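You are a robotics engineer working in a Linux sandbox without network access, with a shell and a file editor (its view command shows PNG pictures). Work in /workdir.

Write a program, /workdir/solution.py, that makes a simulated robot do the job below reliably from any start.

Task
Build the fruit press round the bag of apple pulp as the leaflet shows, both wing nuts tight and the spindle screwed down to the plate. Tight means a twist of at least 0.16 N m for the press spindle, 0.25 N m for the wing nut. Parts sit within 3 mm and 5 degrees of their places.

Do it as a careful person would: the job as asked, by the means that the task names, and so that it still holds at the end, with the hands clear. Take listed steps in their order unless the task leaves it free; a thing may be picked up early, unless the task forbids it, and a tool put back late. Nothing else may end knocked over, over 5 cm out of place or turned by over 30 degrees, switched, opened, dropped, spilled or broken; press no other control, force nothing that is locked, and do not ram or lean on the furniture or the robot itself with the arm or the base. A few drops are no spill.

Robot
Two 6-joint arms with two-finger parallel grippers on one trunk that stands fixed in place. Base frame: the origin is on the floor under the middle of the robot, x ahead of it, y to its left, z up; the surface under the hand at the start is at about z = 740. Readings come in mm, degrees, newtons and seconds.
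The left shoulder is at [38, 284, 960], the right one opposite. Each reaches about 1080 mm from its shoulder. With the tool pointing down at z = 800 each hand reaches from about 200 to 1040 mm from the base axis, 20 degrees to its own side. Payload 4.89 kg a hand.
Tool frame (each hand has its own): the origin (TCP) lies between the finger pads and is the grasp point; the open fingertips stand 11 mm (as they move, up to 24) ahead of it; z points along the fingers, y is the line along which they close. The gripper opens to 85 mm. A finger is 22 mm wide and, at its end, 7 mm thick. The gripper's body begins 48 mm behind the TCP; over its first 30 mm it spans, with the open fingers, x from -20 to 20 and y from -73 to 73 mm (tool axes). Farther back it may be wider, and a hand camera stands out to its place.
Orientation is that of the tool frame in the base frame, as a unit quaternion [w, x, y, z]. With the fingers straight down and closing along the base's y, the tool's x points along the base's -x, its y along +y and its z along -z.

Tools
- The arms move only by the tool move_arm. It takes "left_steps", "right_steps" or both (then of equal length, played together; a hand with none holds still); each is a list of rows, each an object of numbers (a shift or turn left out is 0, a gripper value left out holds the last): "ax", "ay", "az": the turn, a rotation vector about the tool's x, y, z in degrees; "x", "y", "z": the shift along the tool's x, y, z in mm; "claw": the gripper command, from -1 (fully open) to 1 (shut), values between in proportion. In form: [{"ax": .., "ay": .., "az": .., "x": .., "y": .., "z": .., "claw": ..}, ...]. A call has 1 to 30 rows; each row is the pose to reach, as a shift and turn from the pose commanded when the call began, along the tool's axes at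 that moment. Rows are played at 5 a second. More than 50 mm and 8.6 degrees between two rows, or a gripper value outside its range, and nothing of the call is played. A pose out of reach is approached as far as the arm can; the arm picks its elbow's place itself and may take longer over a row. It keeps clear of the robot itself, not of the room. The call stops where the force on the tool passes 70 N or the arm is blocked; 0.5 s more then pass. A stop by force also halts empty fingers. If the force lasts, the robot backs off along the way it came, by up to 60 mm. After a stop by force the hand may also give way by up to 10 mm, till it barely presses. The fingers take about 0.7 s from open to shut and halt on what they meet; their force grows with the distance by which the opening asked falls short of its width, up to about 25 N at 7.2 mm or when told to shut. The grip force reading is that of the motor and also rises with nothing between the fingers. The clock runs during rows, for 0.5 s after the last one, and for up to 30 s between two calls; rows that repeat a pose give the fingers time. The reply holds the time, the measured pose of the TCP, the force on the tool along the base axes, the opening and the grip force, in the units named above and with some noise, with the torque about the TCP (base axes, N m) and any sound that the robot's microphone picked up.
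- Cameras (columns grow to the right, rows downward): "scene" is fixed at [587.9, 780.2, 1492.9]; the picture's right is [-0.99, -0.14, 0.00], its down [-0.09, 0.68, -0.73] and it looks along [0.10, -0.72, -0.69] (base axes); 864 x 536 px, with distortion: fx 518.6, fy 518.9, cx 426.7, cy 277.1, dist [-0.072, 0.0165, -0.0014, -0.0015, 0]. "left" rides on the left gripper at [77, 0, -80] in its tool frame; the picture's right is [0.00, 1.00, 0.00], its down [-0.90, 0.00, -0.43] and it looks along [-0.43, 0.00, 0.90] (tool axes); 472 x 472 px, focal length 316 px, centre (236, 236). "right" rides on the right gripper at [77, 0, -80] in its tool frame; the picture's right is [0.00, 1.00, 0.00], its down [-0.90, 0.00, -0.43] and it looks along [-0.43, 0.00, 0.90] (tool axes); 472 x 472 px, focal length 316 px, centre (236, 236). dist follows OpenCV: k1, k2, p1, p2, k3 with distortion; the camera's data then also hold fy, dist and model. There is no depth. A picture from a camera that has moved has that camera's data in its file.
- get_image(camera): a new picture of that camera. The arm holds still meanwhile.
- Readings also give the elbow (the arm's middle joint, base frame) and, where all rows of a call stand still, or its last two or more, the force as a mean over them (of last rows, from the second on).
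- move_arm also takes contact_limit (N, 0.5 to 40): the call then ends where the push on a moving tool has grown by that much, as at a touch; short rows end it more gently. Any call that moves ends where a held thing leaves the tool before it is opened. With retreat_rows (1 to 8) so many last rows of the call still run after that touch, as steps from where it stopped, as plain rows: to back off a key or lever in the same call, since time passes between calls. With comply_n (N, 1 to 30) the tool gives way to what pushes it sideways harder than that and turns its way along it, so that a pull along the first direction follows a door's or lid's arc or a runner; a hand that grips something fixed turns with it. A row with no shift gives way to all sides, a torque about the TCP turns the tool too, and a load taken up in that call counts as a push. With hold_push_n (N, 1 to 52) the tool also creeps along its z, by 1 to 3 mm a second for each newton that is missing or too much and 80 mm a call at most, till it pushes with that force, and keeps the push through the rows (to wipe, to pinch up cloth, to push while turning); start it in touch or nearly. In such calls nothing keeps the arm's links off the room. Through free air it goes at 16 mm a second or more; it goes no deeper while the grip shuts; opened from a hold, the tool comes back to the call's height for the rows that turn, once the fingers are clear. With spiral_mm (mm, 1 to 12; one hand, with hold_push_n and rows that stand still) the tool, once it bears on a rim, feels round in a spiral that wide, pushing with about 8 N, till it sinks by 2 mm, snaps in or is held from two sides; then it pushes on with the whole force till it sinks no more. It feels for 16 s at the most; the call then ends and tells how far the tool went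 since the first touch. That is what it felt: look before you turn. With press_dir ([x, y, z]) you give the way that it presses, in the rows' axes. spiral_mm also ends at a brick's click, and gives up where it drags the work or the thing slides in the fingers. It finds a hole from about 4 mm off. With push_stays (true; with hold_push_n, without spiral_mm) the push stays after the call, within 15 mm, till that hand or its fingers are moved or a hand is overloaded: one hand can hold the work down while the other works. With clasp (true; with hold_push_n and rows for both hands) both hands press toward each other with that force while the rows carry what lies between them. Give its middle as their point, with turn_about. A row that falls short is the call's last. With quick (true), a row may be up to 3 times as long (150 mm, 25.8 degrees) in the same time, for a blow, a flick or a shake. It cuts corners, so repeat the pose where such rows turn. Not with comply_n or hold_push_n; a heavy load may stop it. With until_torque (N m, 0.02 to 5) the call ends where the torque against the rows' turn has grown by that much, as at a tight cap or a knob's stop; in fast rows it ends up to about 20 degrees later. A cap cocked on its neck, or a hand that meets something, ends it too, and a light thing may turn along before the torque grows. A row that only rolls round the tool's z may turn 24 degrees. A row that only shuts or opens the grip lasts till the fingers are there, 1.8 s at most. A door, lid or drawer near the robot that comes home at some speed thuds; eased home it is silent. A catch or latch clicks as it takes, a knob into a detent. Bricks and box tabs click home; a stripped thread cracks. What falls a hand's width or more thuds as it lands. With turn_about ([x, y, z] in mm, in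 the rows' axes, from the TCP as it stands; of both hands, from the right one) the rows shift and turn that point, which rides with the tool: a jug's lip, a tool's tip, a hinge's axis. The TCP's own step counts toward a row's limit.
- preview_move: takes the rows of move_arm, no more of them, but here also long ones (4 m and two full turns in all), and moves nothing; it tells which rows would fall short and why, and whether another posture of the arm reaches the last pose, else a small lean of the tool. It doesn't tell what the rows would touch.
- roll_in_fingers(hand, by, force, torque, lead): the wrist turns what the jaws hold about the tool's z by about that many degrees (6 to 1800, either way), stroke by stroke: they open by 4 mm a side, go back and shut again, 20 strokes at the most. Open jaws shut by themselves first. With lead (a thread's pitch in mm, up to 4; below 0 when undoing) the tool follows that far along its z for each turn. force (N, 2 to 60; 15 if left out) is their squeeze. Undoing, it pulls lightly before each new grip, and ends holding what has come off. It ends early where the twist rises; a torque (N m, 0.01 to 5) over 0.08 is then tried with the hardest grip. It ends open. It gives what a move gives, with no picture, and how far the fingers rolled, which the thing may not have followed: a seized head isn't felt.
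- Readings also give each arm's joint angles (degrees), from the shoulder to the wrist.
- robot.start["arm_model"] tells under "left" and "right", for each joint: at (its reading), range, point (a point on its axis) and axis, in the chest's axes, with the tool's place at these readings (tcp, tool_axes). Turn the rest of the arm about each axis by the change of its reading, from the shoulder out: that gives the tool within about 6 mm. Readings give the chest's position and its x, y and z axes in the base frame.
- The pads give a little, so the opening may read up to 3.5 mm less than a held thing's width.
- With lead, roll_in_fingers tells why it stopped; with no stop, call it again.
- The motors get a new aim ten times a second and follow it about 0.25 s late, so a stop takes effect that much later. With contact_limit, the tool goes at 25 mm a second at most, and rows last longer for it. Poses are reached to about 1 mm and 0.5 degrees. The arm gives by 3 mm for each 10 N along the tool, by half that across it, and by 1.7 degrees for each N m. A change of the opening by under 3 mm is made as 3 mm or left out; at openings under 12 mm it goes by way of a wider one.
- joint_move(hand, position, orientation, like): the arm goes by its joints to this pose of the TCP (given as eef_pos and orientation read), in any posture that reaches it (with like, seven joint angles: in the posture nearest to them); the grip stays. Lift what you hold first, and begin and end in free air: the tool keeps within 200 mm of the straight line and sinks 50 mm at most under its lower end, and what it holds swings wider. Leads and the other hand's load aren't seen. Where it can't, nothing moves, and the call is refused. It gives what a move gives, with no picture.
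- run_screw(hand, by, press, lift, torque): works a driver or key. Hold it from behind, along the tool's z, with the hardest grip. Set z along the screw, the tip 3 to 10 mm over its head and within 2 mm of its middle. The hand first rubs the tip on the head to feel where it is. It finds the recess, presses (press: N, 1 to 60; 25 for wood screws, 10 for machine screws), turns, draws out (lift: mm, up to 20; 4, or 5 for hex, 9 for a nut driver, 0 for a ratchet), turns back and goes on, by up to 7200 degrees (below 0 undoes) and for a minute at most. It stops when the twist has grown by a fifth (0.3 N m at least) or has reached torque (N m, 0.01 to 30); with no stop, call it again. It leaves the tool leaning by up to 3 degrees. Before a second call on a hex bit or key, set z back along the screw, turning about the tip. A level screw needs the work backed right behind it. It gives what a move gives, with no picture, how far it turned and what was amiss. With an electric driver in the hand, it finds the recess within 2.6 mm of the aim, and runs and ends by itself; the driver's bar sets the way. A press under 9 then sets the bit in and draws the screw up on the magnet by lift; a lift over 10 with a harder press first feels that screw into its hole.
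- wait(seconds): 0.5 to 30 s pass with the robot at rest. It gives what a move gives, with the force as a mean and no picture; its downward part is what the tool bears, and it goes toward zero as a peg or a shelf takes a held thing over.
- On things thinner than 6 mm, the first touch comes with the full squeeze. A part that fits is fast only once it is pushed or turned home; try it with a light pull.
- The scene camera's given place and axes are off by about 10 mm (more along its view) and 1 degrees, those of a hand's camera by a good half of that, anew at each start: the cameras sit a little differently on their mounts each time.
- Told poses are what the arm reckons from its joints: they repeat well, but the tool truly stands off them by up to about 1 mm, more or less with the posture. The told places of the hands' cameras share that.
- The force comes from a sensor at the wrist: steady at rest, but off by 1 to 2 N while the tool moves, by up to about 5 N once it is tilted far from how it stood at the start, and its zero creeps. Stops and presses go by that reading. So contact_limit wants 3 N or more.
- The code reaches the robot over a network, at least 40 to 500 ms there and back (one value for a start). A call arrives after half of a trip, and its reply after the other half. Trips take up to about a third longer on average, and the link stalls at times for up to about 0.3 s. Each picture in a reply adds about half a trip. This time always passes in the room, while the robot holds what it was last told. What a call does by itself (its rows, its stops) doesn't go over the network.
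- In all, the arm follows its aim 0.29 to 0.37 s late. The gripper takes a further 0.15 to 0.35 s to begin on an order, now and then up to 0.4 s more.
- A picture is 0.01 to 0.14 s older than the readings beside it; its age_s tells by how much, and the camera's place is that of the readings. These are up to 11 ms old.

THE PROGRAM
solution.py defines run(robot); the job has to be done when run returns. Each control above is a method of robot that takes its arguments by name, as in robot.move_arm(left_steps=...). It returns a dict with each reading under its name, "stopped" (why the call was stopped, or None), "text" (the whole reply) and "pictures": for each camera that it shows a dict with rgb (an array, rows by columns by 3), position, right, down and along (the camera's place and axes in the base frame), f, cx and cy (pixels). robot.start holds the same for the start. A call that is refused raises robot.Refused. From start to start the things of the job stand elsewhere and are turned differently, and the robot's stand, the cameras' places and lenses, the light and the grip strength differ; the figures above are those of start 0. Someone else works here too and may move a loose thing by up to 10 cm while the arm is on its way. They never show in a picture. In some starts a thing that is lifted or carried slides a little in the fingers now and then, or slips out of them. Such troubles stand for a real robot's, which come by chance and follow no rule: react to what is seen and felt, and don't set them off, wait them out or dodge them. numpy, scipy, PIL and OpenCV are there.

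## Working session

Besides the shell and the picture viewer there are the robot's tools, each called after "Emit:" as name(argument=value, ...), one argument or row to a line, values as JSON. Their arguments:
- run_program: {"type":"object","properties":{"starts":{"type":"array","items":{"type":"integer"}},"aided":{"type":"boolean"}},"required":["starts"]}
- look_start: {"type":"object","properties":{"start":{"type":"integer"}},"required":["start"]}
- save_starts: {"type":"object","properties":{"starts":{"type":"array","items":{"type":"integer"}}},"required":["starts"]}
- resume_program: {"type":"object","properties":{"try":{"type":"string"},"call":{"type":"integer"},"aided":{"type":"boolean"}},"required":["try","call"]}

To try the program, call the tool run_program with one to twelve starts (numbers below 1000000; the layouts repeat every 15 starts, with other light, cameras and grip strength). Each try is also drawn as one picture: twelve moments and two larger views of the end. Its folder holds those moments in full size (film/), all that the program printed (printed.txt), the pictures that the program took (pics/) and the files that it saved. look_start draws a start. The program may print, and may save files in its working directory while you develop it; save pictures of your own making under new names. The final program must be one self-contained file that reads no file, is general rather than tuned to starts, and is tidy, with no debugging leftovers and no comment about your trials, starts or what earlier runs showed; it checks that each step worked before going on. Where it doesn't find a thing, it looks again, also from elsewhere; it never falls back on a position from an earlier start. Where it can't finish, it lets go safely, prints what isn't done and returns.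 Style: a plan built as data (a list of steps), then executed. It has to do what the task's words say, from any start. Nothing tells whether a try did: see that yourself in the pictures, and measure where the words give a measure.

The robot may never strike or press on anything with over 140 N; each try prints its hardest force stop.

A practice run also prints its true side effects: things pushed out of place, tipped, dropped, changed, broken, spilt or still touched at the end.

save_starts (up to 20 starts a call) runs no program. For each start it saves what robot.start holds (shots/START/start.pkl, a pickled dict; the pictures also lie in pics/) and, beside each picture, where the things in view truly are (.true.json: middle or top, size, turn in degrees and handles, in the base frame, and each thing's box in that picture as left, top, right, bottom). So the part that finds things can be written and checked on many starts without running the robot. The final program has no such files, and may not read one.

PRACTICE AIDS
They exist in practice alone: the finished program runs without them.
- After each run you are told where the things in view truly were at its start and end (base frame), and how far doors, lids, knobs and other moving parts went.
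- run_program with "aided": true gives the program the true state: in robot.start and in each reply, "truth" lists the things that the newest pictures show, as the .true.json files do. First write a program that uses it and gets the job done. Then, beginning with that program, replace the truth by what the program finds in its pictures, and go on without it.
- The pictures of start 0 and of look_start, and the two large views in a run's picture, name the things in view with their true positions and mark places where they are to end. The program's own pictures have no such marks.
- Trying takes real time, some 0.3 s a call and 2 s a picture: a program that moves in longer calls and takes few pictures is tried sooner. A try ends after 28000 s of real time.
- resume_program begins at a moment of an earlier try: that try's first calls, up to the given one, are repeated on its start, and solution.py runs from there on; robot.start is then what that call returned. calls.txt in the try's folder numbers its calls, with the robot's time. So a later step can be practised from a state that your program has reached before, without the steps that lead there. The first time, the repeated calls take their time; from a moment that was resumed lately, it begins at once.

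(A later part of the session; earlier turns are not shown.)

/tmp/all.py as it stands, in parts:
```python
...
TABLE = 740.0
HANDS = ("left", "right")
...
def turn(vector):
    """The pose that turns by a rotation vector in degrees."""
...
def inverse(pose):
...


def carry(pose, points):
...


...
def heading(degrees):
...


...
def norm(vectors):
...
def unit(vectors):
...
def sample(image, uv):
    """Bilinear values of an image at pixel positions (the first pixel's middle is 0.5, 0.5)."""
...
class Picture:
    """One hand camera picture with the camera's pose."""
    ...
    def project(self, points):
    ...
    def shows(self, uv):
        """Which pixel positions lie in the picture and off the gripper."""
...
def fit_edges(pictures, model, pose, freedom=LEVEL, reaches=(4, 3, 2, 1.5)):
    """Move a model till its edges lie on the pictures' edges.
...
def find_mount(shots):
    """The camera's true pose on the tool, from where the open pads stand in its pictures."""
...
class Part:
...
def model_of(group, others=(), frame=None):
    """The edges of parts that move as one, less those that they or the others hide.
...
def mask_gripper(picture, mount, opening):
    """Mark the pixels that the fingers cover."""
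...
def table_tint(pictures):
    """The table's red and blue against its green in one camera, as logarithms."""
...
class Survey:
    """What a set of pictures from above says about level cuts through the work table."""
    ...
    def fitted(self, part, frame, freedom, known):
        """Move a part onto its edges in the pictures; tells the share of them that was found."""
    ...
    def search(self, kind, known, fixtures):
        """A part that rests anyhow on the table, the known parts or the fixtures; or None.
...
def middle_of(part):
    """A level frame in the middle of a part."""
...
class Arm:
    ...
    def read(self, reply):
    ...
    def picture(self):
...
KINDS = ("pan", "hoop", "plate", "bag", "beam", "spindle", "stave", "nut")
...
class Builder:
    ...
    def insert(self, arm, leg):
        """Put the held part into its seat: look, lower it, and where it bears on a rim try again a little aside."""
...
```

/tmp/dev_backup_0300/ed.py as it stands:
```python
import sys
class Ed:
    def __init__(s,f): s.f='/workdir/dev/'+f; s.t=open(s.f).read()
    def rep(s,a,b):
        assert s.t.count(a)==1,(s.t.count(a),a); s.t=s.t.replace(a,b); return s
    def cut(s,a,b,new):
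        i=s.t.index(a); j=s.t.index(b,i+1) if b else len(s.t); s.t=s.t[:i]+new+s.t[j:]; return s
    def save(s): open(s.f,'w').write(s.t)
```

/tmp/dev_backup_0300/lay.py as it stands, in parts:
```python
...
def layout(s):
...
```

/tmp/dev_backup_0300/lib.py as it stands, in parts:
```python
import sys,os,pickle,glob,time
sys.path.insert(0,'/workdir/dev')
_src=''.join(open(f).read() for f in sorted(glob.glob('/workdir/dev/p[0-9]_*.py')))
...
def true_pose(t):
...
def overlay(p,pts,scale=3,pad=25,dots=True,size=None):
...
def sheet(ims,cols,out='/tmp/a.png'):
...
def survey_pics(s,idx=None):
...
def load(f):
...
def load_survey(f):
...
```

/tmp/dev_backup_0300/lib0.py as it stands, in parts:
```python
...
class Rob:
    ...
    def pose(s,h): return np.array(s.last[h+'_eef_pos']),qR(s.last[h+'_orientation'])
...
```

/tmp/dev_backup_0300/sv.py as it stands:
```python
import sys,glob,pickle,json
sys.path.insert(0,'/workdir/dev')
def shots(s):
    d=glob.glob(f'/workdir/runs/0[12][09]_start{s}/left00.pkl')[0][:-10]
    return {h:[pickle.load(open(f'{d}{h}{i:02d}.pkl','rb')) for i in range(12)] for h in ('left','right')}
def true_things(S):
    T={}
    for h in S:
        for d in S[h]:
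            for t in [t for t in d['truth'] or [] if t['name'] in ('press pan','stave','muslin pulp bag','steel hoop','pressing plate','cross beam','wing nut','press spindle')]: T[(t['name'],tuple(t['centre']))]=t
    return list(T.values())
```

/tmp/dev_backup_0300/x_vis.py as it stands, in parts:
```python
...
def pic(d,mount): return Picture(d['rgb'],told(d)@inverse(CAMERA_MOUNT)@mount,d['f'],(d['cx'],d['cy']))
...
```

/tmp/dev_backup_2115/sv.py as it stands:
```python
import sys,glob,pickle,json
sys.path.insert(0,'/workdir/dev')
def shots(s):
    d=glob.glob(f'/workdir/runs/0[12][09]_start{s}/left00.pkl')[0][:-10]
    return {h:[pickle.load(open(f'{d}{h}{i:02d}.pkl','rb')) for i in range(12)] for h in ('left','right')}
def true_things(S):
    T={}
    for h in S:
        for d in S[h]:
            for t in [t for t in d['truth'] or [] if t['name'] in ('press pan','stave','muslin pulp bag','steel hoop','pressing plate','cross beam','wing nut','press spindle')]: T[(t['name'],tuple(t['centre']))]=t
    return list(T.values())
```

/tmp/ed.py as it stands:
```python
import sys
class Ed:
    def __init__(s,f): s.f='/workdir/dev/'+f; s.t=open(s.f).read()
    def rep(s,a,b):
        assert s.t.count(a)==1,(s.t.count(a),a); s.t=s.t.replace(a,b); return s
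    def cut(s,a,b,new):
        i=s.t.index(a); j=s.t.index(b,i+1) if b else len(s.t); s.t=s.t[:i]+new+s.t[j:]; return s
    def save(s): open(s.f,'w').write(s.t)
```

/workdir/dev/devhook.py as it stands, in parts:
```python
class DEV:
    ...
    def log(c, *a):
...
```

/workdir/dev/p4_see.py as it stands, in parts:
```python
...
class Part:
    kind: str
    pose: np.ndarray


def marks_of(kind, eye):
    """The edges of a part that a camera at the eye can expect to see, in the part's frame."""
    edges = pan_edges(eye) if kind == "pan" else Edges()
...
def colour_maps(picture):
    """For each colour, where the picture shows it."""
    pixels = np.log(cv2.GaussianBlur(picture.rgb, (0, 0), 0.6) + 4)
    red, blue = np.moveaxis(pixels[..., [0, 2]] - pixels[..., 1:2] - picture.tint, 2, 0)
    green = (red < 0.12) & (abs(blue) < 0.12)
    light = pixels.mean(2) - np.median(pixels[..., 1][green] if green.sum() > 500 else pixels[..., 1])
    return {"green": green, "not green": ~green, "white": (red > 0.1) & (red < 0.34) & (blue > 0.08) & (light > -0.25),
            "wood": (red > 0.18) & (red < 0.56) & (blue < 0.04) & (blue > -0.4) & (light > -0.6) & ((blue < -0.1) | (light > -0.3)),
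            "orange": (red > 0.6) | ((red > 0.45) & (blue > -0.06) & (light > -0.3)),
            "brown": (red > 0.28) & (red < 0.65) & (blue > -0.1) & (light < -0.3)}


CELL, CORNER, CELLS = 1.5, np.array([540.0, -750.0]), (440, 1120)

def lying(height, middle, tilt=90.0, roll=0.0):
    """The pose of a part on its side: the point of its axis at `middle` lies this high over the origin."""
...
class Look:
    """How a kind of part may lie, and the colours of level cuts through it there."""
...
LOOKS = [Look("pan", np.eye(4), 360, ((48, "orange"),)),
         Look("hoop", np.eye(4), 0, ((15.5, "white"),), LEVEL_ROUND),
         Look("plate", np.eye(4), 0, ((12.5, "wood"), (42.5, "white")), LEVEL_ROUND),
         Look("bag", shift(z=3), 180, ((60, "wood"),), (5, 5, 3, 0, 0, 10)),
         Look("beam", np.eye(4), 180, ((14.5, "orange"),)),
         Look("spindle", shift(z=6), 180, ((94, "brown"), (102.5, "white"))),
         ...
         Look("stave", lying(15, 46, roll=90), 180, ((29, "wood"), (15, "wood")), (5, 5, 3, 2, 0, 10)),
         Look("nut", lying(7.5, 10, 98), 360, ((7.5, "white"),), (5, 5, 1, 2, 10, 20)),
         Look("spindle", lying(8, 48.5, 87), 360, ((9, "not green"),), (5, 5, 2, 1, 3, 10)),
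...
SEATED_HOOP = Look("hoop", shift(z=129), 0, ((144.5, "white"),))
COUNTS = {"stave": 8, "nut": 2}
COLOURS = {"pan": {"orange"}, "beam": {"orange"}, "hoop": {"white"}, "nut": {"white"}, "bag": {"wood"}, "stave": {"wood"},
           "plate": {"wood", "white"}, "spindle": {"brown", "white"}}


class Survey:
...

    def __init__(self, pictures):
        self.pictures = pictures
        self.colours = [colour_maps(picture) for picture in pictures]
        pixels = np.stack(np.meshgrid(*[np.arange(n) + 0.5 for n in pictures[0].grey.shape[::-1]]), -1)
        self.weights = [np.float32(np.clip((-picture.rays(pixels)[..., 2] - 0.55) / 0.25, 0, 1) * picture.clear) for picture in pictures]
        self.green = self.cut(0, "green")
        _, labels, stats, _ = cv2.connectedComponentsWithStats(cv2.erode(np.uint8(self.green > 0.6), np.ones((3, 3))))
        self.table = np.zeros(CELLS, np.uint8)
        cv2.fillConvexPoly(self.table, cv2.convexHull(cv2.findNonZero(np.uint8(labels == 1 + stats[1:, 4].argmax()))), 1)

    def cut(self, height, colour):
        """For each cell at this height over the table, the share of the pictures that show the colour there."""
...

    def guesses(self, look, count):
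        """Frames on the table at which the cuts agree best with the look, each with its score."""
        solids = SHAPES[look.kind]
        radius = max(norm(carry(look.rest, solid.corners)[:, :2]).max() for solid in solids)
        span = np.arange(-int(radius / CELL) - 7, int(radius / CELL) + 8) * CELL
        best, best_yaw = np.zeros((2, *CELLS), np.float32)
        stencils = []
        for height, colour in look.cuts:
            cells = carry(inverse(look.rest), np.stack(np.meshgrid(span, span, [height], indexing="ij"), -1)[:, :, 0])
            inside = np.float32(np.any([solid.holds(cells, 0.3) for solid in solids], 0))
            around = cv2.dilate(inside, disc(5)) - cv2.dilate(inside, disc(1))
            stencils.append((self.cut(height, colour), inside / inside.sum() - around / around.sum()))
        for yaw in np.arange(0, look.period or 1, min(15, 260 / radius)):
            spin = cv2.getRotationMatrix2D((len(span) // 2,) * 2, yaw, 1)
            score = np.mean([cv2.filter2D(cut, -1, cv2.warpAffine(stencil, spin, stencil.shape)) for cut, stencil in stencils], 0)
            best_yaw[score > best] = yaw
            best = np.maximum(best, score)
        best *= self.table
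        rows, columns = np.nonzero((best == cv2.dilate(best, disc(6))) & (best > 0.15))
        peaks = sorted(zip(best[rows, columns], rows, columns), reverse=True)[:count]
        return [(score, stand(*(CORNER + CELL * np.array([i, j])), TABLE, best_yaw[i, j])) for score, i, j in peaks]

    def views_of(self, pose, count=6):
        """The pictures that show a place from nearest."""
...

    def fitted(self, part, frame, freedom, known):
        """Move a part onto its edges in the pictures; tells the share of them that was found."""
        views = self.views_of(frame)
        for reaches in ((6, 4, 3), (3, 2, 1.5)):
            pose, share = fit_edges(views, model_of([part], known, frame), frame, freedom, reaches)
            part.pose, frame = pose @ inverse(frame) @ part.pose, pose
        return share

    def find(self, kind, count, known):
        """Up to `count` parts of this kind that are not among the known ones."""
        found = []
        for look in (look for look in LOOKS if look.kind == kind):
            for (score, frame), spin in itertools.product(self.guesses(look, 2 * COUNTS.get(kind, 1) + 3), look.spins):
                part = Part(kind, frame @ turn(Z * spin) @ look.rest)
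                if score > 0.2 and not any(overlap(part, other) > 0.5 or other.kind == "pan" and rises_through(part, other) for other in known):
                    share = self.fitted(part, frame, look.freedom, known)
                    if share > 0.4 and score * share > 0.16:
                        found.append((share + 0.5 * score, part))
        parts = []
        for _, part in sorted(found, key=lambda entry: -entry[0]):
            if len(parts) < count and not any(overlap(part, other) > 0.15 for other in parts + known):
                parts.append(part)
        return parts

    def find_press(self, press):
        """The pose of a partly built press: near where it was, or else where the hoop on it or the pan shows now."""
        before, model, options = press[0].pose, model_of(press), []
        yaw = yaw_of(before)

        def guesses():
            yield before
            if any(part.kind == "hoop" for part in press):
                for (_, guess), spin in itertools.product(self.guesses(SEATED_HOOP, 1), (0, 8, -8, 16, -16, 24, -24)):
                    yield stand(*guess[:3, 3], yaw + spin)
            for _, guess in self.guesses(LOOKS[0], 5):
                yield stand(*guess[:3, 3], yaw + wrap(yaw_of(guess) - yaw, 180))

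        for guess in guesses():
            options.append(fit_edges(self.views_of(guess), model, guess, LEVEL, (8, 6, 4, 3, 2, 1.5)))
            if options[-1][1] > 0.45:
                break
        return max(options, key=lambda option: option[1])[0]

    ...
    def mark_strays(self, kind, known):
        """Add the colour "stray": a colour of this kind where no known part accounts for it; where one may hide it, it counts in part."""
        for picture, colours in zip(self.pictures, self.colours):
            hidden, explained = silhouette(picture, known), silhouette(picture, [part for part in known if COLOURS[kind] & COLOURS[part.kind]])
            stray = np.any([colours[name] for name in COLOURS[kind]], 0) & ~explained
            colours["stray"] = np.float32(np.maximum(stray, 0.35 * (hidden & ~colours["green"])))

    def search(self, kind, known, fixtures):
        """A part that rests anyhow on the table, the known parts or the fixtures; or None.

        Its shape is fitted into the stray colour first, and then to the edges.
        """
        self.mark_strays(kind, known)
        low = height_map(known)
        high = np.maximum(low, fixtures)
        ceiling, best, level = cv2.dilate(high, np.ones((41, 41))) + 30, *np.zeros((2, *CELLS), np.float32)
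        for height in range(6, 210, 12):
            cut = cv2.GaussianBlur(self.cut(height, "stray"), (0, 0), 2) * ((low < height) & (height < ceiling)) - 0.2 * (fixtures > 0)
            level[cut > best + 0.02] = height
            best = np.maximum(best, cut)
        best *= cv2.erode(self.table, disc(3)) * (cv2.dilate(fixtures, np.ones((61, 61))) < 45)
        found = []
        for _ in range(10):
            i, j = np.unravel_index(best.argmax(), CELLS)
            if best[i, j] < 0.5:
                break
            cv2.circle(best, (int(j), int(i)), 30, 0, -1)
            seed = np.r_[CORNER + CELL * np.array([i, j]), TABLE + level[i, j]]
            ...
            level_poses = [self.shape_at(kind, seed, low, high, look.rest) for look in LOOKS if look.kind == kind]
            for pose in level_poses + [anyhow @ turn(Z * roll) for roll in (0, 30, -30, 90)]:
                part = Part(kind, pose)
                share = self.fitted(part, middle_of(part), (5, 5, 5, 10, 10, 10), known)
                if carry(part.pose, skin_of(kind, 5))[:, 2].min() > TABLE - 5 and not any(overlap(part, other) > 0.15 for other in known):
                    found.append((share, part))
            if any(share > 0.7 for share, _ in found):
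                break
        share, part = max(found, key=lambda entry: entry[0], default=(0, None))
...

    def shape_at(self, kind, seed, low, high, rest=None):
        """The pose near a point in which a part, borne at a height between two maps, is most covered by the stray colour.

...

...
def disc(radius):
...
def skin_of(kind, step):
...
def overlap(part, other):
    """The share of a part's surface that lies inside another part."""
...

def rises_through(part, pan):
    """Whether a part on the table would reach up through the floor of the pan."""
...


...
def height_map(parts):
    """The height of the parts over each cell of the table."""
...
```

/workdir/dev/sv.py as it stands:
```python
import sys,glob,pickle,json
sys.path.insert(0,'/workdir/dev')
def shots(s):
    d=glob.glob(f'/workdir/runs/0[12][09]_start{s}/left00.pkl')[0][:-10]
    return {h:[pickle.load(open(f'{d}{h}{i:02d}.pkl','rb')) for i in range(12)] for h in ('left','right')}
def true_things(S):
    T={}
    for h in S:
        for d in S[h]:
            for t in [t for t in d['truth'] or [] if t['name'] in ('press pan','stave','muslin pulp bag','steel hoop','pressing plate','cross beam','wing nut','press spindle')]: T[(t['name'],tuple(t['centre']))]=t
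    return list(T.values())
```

```bash
cd /workdir/dev; mkdir -p /tmp/first; cat >> lib.py <<'E'
def first_survey(start):
    """The first 24 pictures of a start's newest run, and the true poses of its layout."""
    import json
    f=f'/tmp/first/{start}.pkl'
    if not os.path.exists(f):
        d=sorted(glob.glob(f'/workdir/runs/02[1-9]_start{start}/pics/004_left.png')+glob.glob(f'/workdir/runs/03[0-9]_start{start}/pics/004_left.png'))[-1][:-12]
        out=[]
        for h in HANDS:
            names=sorted(glob.glob(d+f'*_{h}.png'),key=lambda n:int(os.path.basename(n).split('_')[0]))[1:13]
            S=[dict(json.load(open(n[:-3]+'json')),rgb=cv2.imread(n)[...,::-1],name=n) for n in names]; m,_=find_mount(S)
            out.append((m,[dict(s,rgb=None) for s in S]))
        pickle.dump((out,[true_pose(t) for t in true_things(shots(start%15))]),open(f,'wb'))
    out,T=pickle.load(open(f,'rb')); R=[]
    for m,S in out:
        P=[pic(dict(s,rgb=cv2.imread(s['name'])[...,::-1]),m) for s in S]; t=table_tint(P)
        for p in P: p.tint=t; mask_gripper(p,m,85)
        R+=P
    return R,[Part(*t) for t in T]
def first_starts(): return sorted({int(f.split('start')[1].split('/')[0]) for f in glob.glob('/workdir/runs/02[1-9]_start*/pics/004_left.png')+glob.glob('/workdir/runs/03[0-9]_start*/pics/004_left.png')})
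E
cat > /tmp/c3.py <<'E'
import sys; sys.path.insert(0,'/workdir/dev')
from lib import *
def samples(P,pts):
    o=[]
    for p in P:
        uv=p.project(pts); ok=p.shows(uv)&(unit(pts-p.eye)[:,2]<-0.75)
        if ok.sum()<3: continue
        px=np.log(cv2.GaussianBlur(p.rgb,(0,0),.6)+4); rb=px[...,[0,2]]-px[...,1:2]-p.tint; g=(rb[...,0]<.12)&(abs(rb[...,1])<.12); l=px.mean(2)-np.median(px[...,1][g])
        o.append(np.c_[sample(np.float32(rb),uv[ok]),sample(np.float32(l),uv[ok]),sample(p.rgb,uv[ok])[:,1]])
    return np.vstack(o)
ring=lambda r,z,ov=1:heading(np.arange(0,360,20))*[r,r*ov,0]+z*Z
for s in first_starts()[int(sys.argv[1])::2]:
    P,T=first_survey(s); g=lambda k:next(p for p in T if p.kind==k); row=f'{s:2d} t{P[0].tint[0]:.2f},{P[0].tint[1]:.2f}'
    for name,pts in (('bag',carry(g('bag').pose,np.vstack([ring(8,66),ring(18,66,.77)]))),('sau',carry(g('bag').pose,ring(57,13))),('beam',carry(g('beam').pose,[[x,y,15] for x in (-80,-60,-40,40,60,80) for y in (-5,5)]))):
        v=samples(P,pts); q=np.percentile(v,[15,85],0); row+=f' | {name} r{q[0,0]:.2f},{q[1,0]:.2f} b{q[0,1]:.2f},{q[1,1]:.2f}'+(f' G{np.median(v[:,3]):.0f}' if name!='beam' else '')
    print(row.replace('0.','.'),flush=True)
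E
export OMP_NUM_THREADS=1; python /tmp/c3.py 0 > /tmp/o0 & python /tmp/c3.py 1 > /tmp/o1; wait; cat /tmp/o0 /tmp/o1 | sort -n
```

```text
42 t-.27,-.17 | bag r.29,.31 b-.03,-.02 G222 | sau r.24,.26 b.13,.15 G215 | beam r.51,.81 b-.57,-.04
43 t-.17,-.23 | bag r.17,.18 b-.02,.04 G255 | sau r.17,.21 b.14,.23 G254 | beam r.24,.51 b-.38,-.00
45 t-.24,-.27 | bag r.31,.31 b-.03,-.01 G200 | sau r.25,.26 b.15,.17 G192 | beam r.61,.86 b-.47,-.07
51 t-.26,-.20 | bag r.28,.29 b-.03,-.01 G202 | sau r.24,.25 b.14,.17 G200 | beam r.43,.83 b-.69,-.01
```

```bash
cd /workdir/dev; python - <<'E'
s=open('lib.py').read()
s=s.replace("""d=sorted(glob.glob(f'/workdir/runs/02[1-9]_start{start}/pics/004_left.png')+glob.glob(f'/workdir/runs/03[0-9]_start{start}/pics/004_left.png'))[-1][:-12]""","""d=[d for d in sorted(glob.glob(f'/workdir/runs/0??_start{start}/pics/')) if d[14:17] not in ('022','025') and d[14:17]>'020'][-1]""")
s=s.replace("""glob.glob('/workdir/runs/02[1-9]_start*/pics/004_left.png')+glob.glob('/workdir/runs/03[0-9]_start*/pics/004_left.png')})""","""glob.glob('/workdir/runs/0??_start*/pics/') if f[14:17]>'020'})""")
open('lib.py','w').write(s)
E
export OMP_NUM_THREADS=1; python /tmp/c3.py 0 > /tmp/o0 & python /tmp/c3.py 1 > /tmp/o1; wait; cat /tmp/o0 /tmp/o1 | sort -n
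```

```text
40 t-.20,-.20 | bag r.27,.27 b-.04,-.03 G214 | sau r.23,.24 b.14,.16 G209 | beam r.41,.76 b-.38,.01
41 t-.30,-.22 | bag r.32,.33 b-.04,-.02 G177 | sau r.25,.26 b.15,.17 G173 | beam r.67,.92 b-.58,-.10
42 t-.27,-.17 | bag r.29,.31 b-.03,-.02 G222 | sau r.24,.26 b.13,.15 G215 | beam r.51,.81 b-.57,-.04
43 t-.17,-.23 | bag r.17,.18 b-.02,.04 G255 | sau r.17,.21 b.14,.23 G254 | beam r.24,.51 b-.38,-.00
44 t-.20,-.23 | bag r.26,.28 b-.03,-.02 G215 | sau r.22,.24 b.14,.17 G210 | beam r.51,.84 b-.65,-.06
45 t-.24,-.27 | bag r.31,.31 b-.03,-.01 G200 | sau r.25,.26 b.15,.17 G192 | beam r.61,.86 b-.47,-.07
46 t-.23,-.18 | bag r.32,.34 b-.03,-.01 G176 | sau r.26,.28 b.14,.16 G179 | beam r.77,.89 b-.58,-.27
47 t-.24,-.20 | bag r.32,.33 b-.03,-.01 G193 | sau r.26,.28 b.15,.17 G194 | beam r.48,.91 b-.42,.06
48 t-.20,-.27 | bag r.26,.27 b-.03,-.01 G227 | sau r.22,.24 b.14,.17 G225 | beam r.38,.77 b-.44,.01
49 t-.25,-.17 | bag r.29,.30 b-.03,-.02 G189 | sau r.24,.26 b.13,.16 G184 | beam r.58,.89 b-.82,-.06
50 t-.26,-.14 | bag r.29,.30 b-.04,-.02 G224 | sau r.24,.25 b.13,.15 G216 | beam r.50,.87 b-.74,-.03
51 t-.26,-.20 | bag r.28,.29 b-.03,-.01 G202 | sau r.24,.25 b.14,.17 G200 | beam r.43,.83 b-.69,-.01
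```

```bash
cd /workdir/runs; ls 027_start29 026_start14 024_start5 019_start3| head -60 | tr '\n' ' '; du -sh 02*_start16 02*_start29 028_start45
```

```text
019_start3: calls.txt film.png left00.pkl left01.pkl left02.pkl left03.pkl left04.pkl left05.pkl left06.pkl left07.pkl left08.pkl left09.pkl left10.pkl left11.pkl log.txt printed.txt right00.pkl right01.pkl right02.pkl right03.pkl right04.pkl right05.pkl right06.pkl right07.pkl right08.pkl right09.pkl right10.pkl right11.pkl solution.py start.pkl  024_start5: calls.txt film.png log.txt looks printed.txt solution.py state  026_start14: calls.txt film.png log.txt looks printed.txt solution.py state  027_start29: calls.txt film.png log.txt looks printed.txt solution.py state 62M	023_start16
117M	024_start16
68M	026_start16
18M	027_start29
99M	028_start45
```

```bash
cd /workdir/dev; python - <<'E'
s=open('lib.py').read()
s=s.replace("""out.append((m,[dict(s,rgb=None) for s in S]))""","""out.append((m,[dict(s,rgb=open(s['name'],'rb').read()) for s in S]))""")
s=s.replace("""rgb=cv2.imread(s['name'])[...,::-1]),m) for s in S]; t=""","""rgb=cv2.imdecode(np.frombuffer(s['rgb'],np.uint8),1)[...,::-1]),m) for s in S]; t=""")
s=s.replace("""    import json
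    f=f'/tmp/first/{start}.pkl'""","""    import json
    if start<15: P,T=survey_pics(start); return P,[Part(*t) for t in T]
    f=f'/workdir/dev/first/{start}.pkl'""")
s=s.replace("def first_starts(): return sorted({","def first_starts(): return sorted({*range(15)}|{int(f[:-4]) for f in os.listdir('/workdir/dev/first')}|{")
open('lib.py','w').write(s)
E
mkdir -p first; rm -rf /tmp/first; OMP_NUM_THREADS=1 python -c "
from lib import *
for s in range(40,52): first_survey(s)
print(first_starts())"; du -sh first; ls ../shots | tr '\n' ' '
```

```text
[0, 1, 2, 3, 4, 5, 6, 7, 8, 9, 10, 11, 12, 13, 14, 40, 41, 42, 43, 44, 45, 46, 47, 48, 49, 50, 51]
83M	first
0 1 10 11 12 13 14 2 3 4 5 6 7 8 9 
```

Emit:
save_starts(
  starts=[43,100,101,102,103,104,105,106,107,108,109,110,111,112,113,114,115,116,117,118],
)

```text
shots/43: start.pkl, pics/000_scene.true.json, pics/000_right.true.json, pics/000_left.true.json
shots/100: start.pkl, pics/000_scene.true.json, pics/000_right.true.json, pics/000_left.true.json
shots/101: start.pkl, pics/000_scene.true.json, pics/000_right.true.json, pics/000_left.true.json
shots/102: start.pkl, pics/000_scene.true.json, pics/000_right.true.json, pics/000_left.true.json
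shots/103: start.pkl, pics/000_scene.true.json, pics/000_right.true.json, pics/000_left.true.json
shots/104: start.pkl, pics/000_scene.true.json, pics/000_right.true.json, pics/000_left.true.json
shots/105: start.pkl, pics/000_scene.true.json, pics/000_right.true.json, pics/000_left.true.json
shots/106: start.pkl, pics/000_scene.true.json, pics/000_right.true.json, pics/000_left.true.json
shots/107: start.pkl, pics/000_scene.true.json, pics/000_right.true.json, pics/000_left.true.json
shots/108: start.pkl, pics/000_scene.true.json, pics/000_right.true.json, pics/000_left.true.json
shots/109: start.pkl, pics/000_scene.true.json, pics/000_right.true.json, pics/000_left.true.json
shots/110: start.pkl, pics/000_scene.true.json, pics/000_right.true.json, pics/000_left.true.json
shots/111: start.pkl, pics/000_scene.true.json, pics/000_right.true.json, pics/000_left.true.json
shots/112: start.pkl, pics/000_scene.true.json, pics/000_right.true.json, pics/000_left.true.json
shots/113: start.pkl, pics/000_scene.true.json, pics/000_right.true.json, pics/000_left.true.json
shots/114: start.pkl, pics/000_scene.true.json, pics/000_right.true.json, pics/000_left.true.json
shots/115: start.pkl, pics/000_scene.true.json, pics/000_right.true.json, pics/000_left.true.json
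shots/116: start.pkl, pics/000_scene.true.json, pics/000_right.true.json, pics/000_left.true.json
shots/117: start.pkl, pics/000_scene.true.json, pics/000_right.true.json, pics/000_left.true.json
shots/118: start.pkl, pics/000_scene.true.json, pics/000_right.true.json, pics/000_left.true.json
```

```bash
cd /workdir/dev
cat > /tmp/c4.py <<'E'
import sys; sys.path.insert(0,'/workdir/dev')
from lib import *
for s in sorted(int(d) for d in os.listdir('/workdir/shots')):
    if s<15 and len(sys.argv)<2: continue
    st=pickle.load(open(f'/workdir/shots/{s}/start.pkl','rb')); row=f'{s:4d}'
    for h in HANDS:
        rgb=np.float32(st['pictures'][h]['rgb']); px=rgb[:300].reshape(-1,3); t=np.log(px+4); t=t[:,[0,2]]-t[:,1:2]; g=(t<-0.08).all(1)
        row+=f' | {np.median(px[g],0).round()} n{g.mean():.2f} t{np.median(t[g],0).round(2)} sat{(px[:,1]>250).mean():.2f}'
    print(row)
E
OMP_NUM_THREADS=1 python /tmp/c4.py
```

```text
  43 | [136. 160. 124.] n0.25 t[-0.16 -0.25] sat0.00 | [175. 209. 161.] n0.37 t[-0.17 -0.26] sat0.01
 100 | [130. 165. 127.] n0.20 t[-0.23 -0.25] sat0.00 | [124. 160. 127.] n0.27 t[-0.24 -0.23] sat0.00
 101 | [135. 169. 136.] n0.23 t[-0.22 -0.21] sat0.00 | [134. 173. 139.] n0.34 t[-0.25 -0.21] sat0.00
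 102 | [128. 172. 142.] n0.26 t[-0.29 -0.19] sat0.00 | [136. 179. 146.] n0.46 t[-0.27 -0.2 ] sat0.00
 103 | [120. 150. 122.] n0.25 t[-0.22 -0.2 ] sat0.00 | [136. 169. 132.] n0.27 t[-0.22 -0.24] sat0.00
 104 | [156. 199. 167.] n0.56 t[-0.24 -0.17] sat0.03 | [135. 176. 149.] n0.37 t[-0.26 -0.17] sat0.00
 105 | [136. 175. 141.] n0.47 t[-0.24 -0.2 ] sat0.01 | [148. 181. 143.] n0.49 t[-0.2  -0.23] sat0.00
 106 | [133. 167. 137.] n0.56 t[-0.22 -0.2 ] sat0.00 | [126. 161. 130.] n0.28 t[-0.24 -0.21] sat0.00
 107 | [123. 155. 132.] n0.52 t[-0.22 -0.16] sat0.00 | [131. 169. 140.] n0.28 t[-0.24 -0.19] sat0.00
 108 | [138. 167. 128.] n0.31 t[-0.19 -0.26] sat0.00 | [124. 154. 118.] n0.39 t[-0.2  -0.26] sat0.00
 109 | [128. 161. 129.] n0.26 t[-0.23 -0.22] sat0.00 | [125. 163. 136.] n0.51 t[-0.26 -0.17] sat0.00
 110 | [165. 215. 184.] n0.37 t[-0.26 -0.16] sat0.39 | [128. 164. 134.] n0.39 t[-0.24 -0.2 ] sat0.00
 111 | [154. 188. 153.] n0.22 t[-0.2 -0.2] sat0.00 | [130. 160. 131.] n0.53 t[-0.2  -0.19] sat0.00
 112 | [135. 172. 141.] n0.24 t[-0.24 -0.19] sat0.00 | [138. 169. 136.] n0.58 t[-0.2  -0.21] sat0.00
 113 | [113. 150. 127.] n0.37 t[-0.26 -0.16] sat0.00 | [131. 169. 140.] n0.24 t[-0.25 -0.18] sat0.03
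 114 | [156. 184. 140.] n0.40 t[-0.16 -0.27] sat0.00 | [173. 211. 165.] n0.39 t[-0.19 -0.24] sat0.00
 115 | [116. 148. 111.] n0.25 t[-0.23 -0.28] sat0.00 | [113. 147. 112.] n0.33 t[-0.24 -0.26] sat0.00
 116 | [131. 167. 135.] n0.44 t[-0.24 -0.21] sat0.00 | [134. 171. 139.] n0.32 t[-0.23 -0.2 ] sat0.00
 117 | [137. 175. 133.] n0.42 t[-0.23 -0.27] sat0.00 | [116. 150. 116.] n0.41 t[-0.25 -0.25] sat0.00
 118 | [116. 150. 115.] n0.26 t[-0.24 -0.25] sat0.00 | [107. 137. 105.] n0.19 t[-0.24 -0.26] sat0.00
```

```bash
cd /workdir/dev; cp -r /workdir/dev /tmp/dev_backup_0730 2>/dev/null; rm -rf /tmp/dev_backup_0730/first
cat >> lib.py <<'E'
def survey_file(run,k): return sorted(glob.glob(f'/workdir/runs/{run}/looks/*_survey.pkl'),key=lambda f:int(os.path.basename(f).split('_')[0]))[k]
def fixtures_of(run):
    f=sorted(glob.glob(f'/workdir/runs/{run}/state/*'))[1]; return pickle.load(open(f,'rb'))['clutter'].astype(np.float32)
def show(P,part,known,n=4,size=300):
    V=sorted([p for p in P if p.shows(p.project(middle_of(part)[:3,3]))],key=lambda p:norm(p.eye-part.pose[:3,3]))[:n]; m=model_of([part],known)
    return [overlay(p,carry(part.pose,m(carry(inverse(part.pose),p.eye)).points),pad=14,size=size) for p in V]
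E
cat > /tmp/c5.py <<'E'
import sys; sys.path.insert(0,'/workdir/dev')
from lib import *
ims=[]
for run,k,kind,near in eval(sys.argv[1]):
    P,parts,T,ns=load_survey(survey_file(run,k)); S=Survey(P); fx=fixtures_of(run)
    old=min([p for p in parts[ns+1:] if p.kind==kind],key=lambda p:norm(middle_of(p)[:2,3]-near)); known=[p for p in parts if p is not old]
    q=Part(kind,old.pose); sh0=S.fitted(q,middle_of(q),(.1,.1,.1,0,0,.1),known); q=Part(kind,old.pose); sh1=S.fitted(q,middle_of(q),(5,5,5,10,10,10),known)
    t=time.time(); r=S.search(kind,known,fx); print(run,k,kind,'old',middle_of(old)[:3,3],round(sh0,2),'6dof',round(sh1,2),end=' | ')
    if r:
        sh=S.fitted(r,middle_of(r),(5,5,5,10,10,10),known); print(middle_of(r)[:3,3],'up',r.pose[2,:3],round(sh,2),round(time.time()-t),'s'); ims+=show(P,r,known)
    else: print(None,round(time.time()-t))
sheet(ims,4)
E
OMP_NUM_THREADS=1 python /tmp/c5.py "[('028_start40',0,'stave',(796,464)),('028_start51',0,'nut',(1065,85)),('028_start47',0,'bag',(815,-110)),('028_start47',2,'bag',(815,-110))]"
```

```text
028_start40 0 stave old [795.98 475.06 756.1 ] 0.64 6dof 0.64 | [795.81 465.25 765.79] up [-0.03  1.   -0.  ] 0.95 18 s
028_start51 0 nut old [1065.     84.79  752.27] 0.49 6dof 0.5 | None 42
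028_start47 0 bag old [ 819.21 -117.84  777.05] 0.53 6dof 0.68 | None 40
028_start47 2 bag old [ 811.17 -121.58  776.78] 0.46 6dof 0.64 | [ 812.45 -120.07  779.04] up [ 0.57 -0.79  0.22] 0.65 43 s
```

View /tmp/a.png

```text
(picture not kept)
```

```bash
cd /workdir/dev; python - <<'E'
from ed import Ed
e=Ed('p4_see.py')
e.rep('''    kind: str
    pose: np.ndarray


def marks_of''','''    kind: str
    pose: np.ndarray
    trust: float = 1.0      # the share of its edges that were found there


def marks_of''')
e.cut('''    pixels = np.log(cv2.GaussianBlur(picture.rgb, (0, 0), 0.6) + 4)''','''CELL, CORNER, CELLS''','''    smooth = cv2.GaussianBlur(picture.rgb, (0, 0), 0.6)
    pixels, glare = np.log(smooth + 4), smooth[..., :2].min(2) > 246
    red, blue = np.moveaxis(pixels[..., [0, 2]] - pixels[..., 1:2] - picture.tint, 2, 0)
    green = (red < 0.12) & (abs(blue) < 0.12) & ~glare
    light = pixels.mean(2) - np.median(pixels[..., 1][green] if green.sum() > 500 else pixels[..., 1])
    speck = abs(smooth - cv2.medianBlur(np.uint8(smooth), 25)).max(2) > 22
    return {"green": green, "not green": ~green, "speck": cv2.morphologyEx(np.uint8(speck), cv2.MORPH_CLOSE, disc(2)) > 0,
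            "white": np.where(glare, blue > 0.11, (red > 0.1) & (red < 0.34) & (blue > 0.08) & (light > -0.25)),
            "wood": np.where(glare, blue < 0.11, (red > 0.15) & (red < 0.56) & (blue < 0.07) & (blue > -0.4) & (light > -0.6) & ((blue < -0.1) | (light > -0.3))),
            "orange": (red > 0.6) | ((red > 0.45) & (blue > -0.06) & (light > -0.3)),
            "brown": (red > 0.28) & (red < 0.65) & (blue > -0.1) & (light < -0.3)}


''')
e.rep('''         Look("nut", lying(7.5, 10, 98), 360, ((7.5, "white"),), (5, 5, 1, 2, 10, 20)),''','''         Look("nut", lying(7.5, 10, 98), 360, ((7.5, "speck"),), (5, 5, 1, 2, 10, 20)),''')
e.rep('''    def __init__(self, pictures):
        self.pictures = pictures
''','''    def __init__(self, pictures, fixtures):
        self.pictures, self.fixtures = pictures, fixtures
''')
e.rep('''stats[1:, 4].argmax()))), 1)
''','''stats[1:, 4].argmax()))), 1)
        self.open = self.table * (cv2.dilate(fixtures, disc(20)) < 45)
''')
e.rep('''    def guesses(self, look, count):
        """Frames on the table at which the cuts agree best with the look, each with its score."""''','''    def guesses(self, look, count, any_colour=False):
        """Frames on the table at which the cuts agree best with the look, each with its score."""''')
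e.rep('''stencils.append((self.cut(height, colour), inside''','''stencils.append((self.cut(height, "not green" if any_colour else colour), inside''')
e.rep('''        best *= self.table
''','''        best *= self.open
''')
e.cut('''    def fitted(self''','''    def find_press''','''    def fitted(self, part, frame, freedom, known):
        """The part as moved onto its edges in the pictures."""
        views, part = self.views_of(frame), Part(part.kind, part.pose)
        for reaches in ((6, 4, 3), (3, 2, 1.5)):
            pose, part.trust = fit_edges(views, model_of([part], known, frame), frame, freedom, reaches)
            part.pose, frame = pose @ inverse(frame) @ part.pose, pose
        return part

    def find(self, kind, count, known, any_colour=False):
        """Up to `count` parts of this kind that lie in one of the usual ways and are not among the known ones."""
        found = []
        for look in (look for look in LOOKS if look.kind == kind):
            for (score, frame), spin in itertools.product(self.guesses(look, 2 * COUNTS.get(kind, 1) + 3 + 5 * any_colour, any_colour), look.spins):
                part = Part(kind, frame @ turn(Z * spin) @ look.rest)
                if score > 0.2 and not any(overlap(part, other) > 0.5 or other.kind == "pan" and rises_through(part, other) for other in known):
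                    part = self.fitted(part, frame, look.freedom, known)
                    if part.trust > 0.4 and score * part.trust > 0.16:
                        found.append((part.trust + 0.5 * score, part))
        return best_apart(found, count, known)

    def find_anyhow(self, kind, count, found, known):
        """The parts found, with those that are doubtful or missing sought in any colour, and then in any pose."""
        rivals = [(part.trust, part) for part in found]
        for any_pose in (False, True):
            sure = [part for part in found if is_sure(part)]
            if len(sure) == count:
                break
            if any_pose:
                doubtful = [self.fitted(part, middle_of(part), ANYHOW, known + sure) for part in found if part not in sure]
                rivals += [(part.trust - 0.08, part) for part in doubtful + self.search(kind, known + sure) if is_borne(part, known)]
            else:
                rivals += [(part.trust - 0.03, part) for part in self.find(kind, count - len(sure), known + sure, True)]
            found = best_apart(rivals, count, known)
        return found

''')
e.rep('''            stray = np.any([colours[name] for name in COLOURS[kind]], 0) & ~explained
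''','''            stray = np.any([colours[name] for name in COLOURS[kind]], 0) & ~explained
            if kind == "nut":
                stray = colours["speck"] & (stray | ~hidden)
''')
e.rep('''    def search(self, kind, known, fixtures):
        """A part that rests anyhow on the table, the known parts or the fixtures; or None.

        Its shape is fitted into the stray colour first, and then to the edges.
        """
        self.mark_strays(kind, known)
        low = height_map(known)
''','''    def search(self, kind, known):
        """Poses in which a part may rest on the table, the known parts or the fixtures.

        Its shape is fitted into the stray colour first, and then to the edges.
        """
        self.mark_strays(kind, known)
        low, fixtures = height_map(known), self.fixtures
''')
e.rep('''best *= cv2.erode(self.table, disc(3)) * (cv2.dilate(fixtures, np.ones((61, 61))) < 45)''','''best *= cv2.erode(self.open, disc(3))''')
e.cut('''            for pose in level_poses + [anyhow''','''    def shape_at''','''            for pose in level_poses + [anyhow @ turn(Z * roll) for roll in (0, 30, -30, 90)]:
                found.append(self.fitted(Part(kind, pose), middle_of(Part(kind, pose)), ANYHOW, known))
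            if any(is_sure(part) and is_borne(part, known) for part in found):
                break
        return [part for part in found if part.trust > 0.55]

''')
e.rep('''def rises_through(part, pan):''','''def best_apart(scored, count, known):
    """Up to `count` of the parts that score highest and take up neither each other's room nor that of the known ones."""
    parts = []
    for _, part in sorted(scored, key=lambda entry: -entry[0]):
        if len(parts) < count and not any(overlap(part, other) > 0.15 for other in parts + known):
            parts.append(part)
    return parts


def is_sure(part):
    return part.trust > SURE.get(part.kind, 0.6)


def is_borne(part, known):
    """Whether a part is neither sunk into the table nor into another part."""
    return carry(part.pose, skin_of(part.kind, 5))[:, 2].min() > TABLE - 5 and not any(overlap(part, other) > 0.15 for other in known)


def rises_through(part, pan):''')
e.rep('''COUNTS = {"stave": 8, "nut": 2}
''','''COUNTS = {"stave": 8, "nut": 2}
SURE = {"stave": 0.7, "bag": 0.55}
ANYHOW = (5, 5, 5, 10, 10, 10)
''')
e.save()
E
cat > t_first.py <<'E'
"""finder on the cached first surveys: python t_first.py GAIN start..."""
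import sys; sys.path.insert(0,'/workdir/dev'); args=sys.argv[1:]
from lib import *
def err(p,T):
    t=min([t for t in T if t.kind==p.kind],key=lambda t:norm(middle_of(t)[:3,3]-middle_of(p)[:3,3])); return norm(middle_of(t)[:3,3]-middle_of(p)[:3,3])
gain=float(args[0]); hard='hard' in args
for s in [int(a) for a in args[1:] if a!='hard']:
    P,T=first_survey(s); t0=time.time()
    if gain!=1:
        Q=[]
        for p in P: q=Picture(np.minimum(p.rgb*gain,255),p.pose,p.focal,p.centre,p.tint); q.clear=p.clear; Q.append(q)
        P=Q
    S=Survey(P,np.zeros(CELLS,np.float32)); parts=[]; row=f'{s:2d}'
    for kind in KINDS: parts+=S.find(kind,COUNTS.get(kind,1),parts)
    for kind in KINDS:
        F=[p for p in parts if p.kind==kind]; n=COUNTS.get(kind,1); mark=''
        if hard and sum(map(is_sure,F))<n:
            known=[p for p in parts if p.kind!=kind]; F=S.find_anyhow(kind,n,F,known); parts=known+F; mark='*'
        row+=f' {kind[:3]}{mark}'+','.join([f'{p.trust*100:.0f}'+(f'!{err(p,T):.0f}' if err(p,T)>4 else '') for p in sorted(F,key=lambda p:p.trust) if p is min(F,key=lambda p:p.trust) or err(p,T)>4]+['MISS']*(n-len(F)))
    print(row,f'{time.time()-t0:.0f}s',flush=True)
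E
export OMP_NUM_THREADS=1; python t_first.py 1 0 1 2 3 4 5 6 7 8 9 10 11 12 13 > /tmp/o0 & python t_first.py 1 14 40 41 42 43 44 45 46 47 48 49 50 51 > /tmp/o1; wait; cat /tmp/o0 /tmp/o1
```

```text
Still running in the background as job /tmp/bash_jobs.1000/0e765f788373 (pid 32376).
```

```bash
cat /tmp/o0 /tmp/o1; uptime; ps aux --sort=-%cpu | head -4 | cut -c1-160
```

```text
 0 pan75 hoo85 pla87 bag63 bea82 spi72 sta79 nut68 77s
 1 pan60 hoo86 pla77 bag54 bea73 spi71 sta76 nut68 87s
 2 pan69 hoo80 pla65 bag70 bea74 spi78 sta71 nut74 81s
 3 pan63 hoo79 pla87 bag64 bea90 spi77 sta68 nut78 71s
 4 pan66 hoo69 pla79 bag65 bea83 spi80 sta69 nut72 67s
 5 pan75 hoo82 pla79 bag65 bea77 spi74 sta77 nut71 69s
 6 pan76 hoo81 pla76 bag66 bea58 spi80 sta83 nut79 76s
 7 pan75 hoo73 pla78 bag72 bea83 spi65 sta77 nut65 72s
 8 pan73 hoo84 pla68 bag67 bea71 spi81 sta77 nut82 81s
 9 pan67 hoo88 pla71 bag72 bea78 spi65 sta78 nut70 79s
10 pan71 hoo80 pla74 bag70 bea74 spi76 sta77 nut67 79s
11 pan67 hoo83 pla61 bag60 bea62 spi70 sta85 nut59 75s
14 pan69 hoo86 pla72 bag64 bea61 spi69 sta58 nut71 75s
40 pan73 hoo85 pla67 bag70 bea74 spi82 sta77 nut74 84s
41 pan81 hoo81 pla66 bag64 bea68 spi76 sta85 nut70 79s
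42 pan71 hoo74 pla76 bag75 bea62 spi80 sta81 nut70 72s
43 pan65 hoo89 pla76 bag62 beaMISS spi69 sta69 nut64 68s
44 pan62 hoo64 pla70 bag70 bea82 spi82 sta66,75!4 nut82 68s
45 pan55 hoo88 pla73 bag67 bea82 spi79 sta78 nut69 73s
46 pan78 hoo79 pla84 bag72 bea78 spi80 sta82 nut86 79s
47 pan71 hoo77 pla64 bag67 bea72 spi70 sta73 nut71 80s
48 pan79 hoo85 pla77 bag72 bea81 spi82 sta81 nut86 77s
49 pan70 hoo77 pla76 bag65 bea77 spi81 sta73 nut83 71s
50 pan63 hoo87 pla67 bag70 bea72 spi78 sta61 nut71 76s
51 pan78 hoo90 pla74 bag63 bea77 spi75 sta83 nut73 73s
 07:41:11 up  5:04,  0 users,  load average: 2.30, 2.33, 1.70
USER       PID %CPU %MEM    VSZ   RSS TTY      STAT START   TIME COMMAND
root         1  0.7  0.3  66512 14248 ?        S<Ll 02:36   2:21 /process_api --firecracker-init --addr 0.0.0.0:2024 --max-ws-buffer-size 32768 --block-local-co
```

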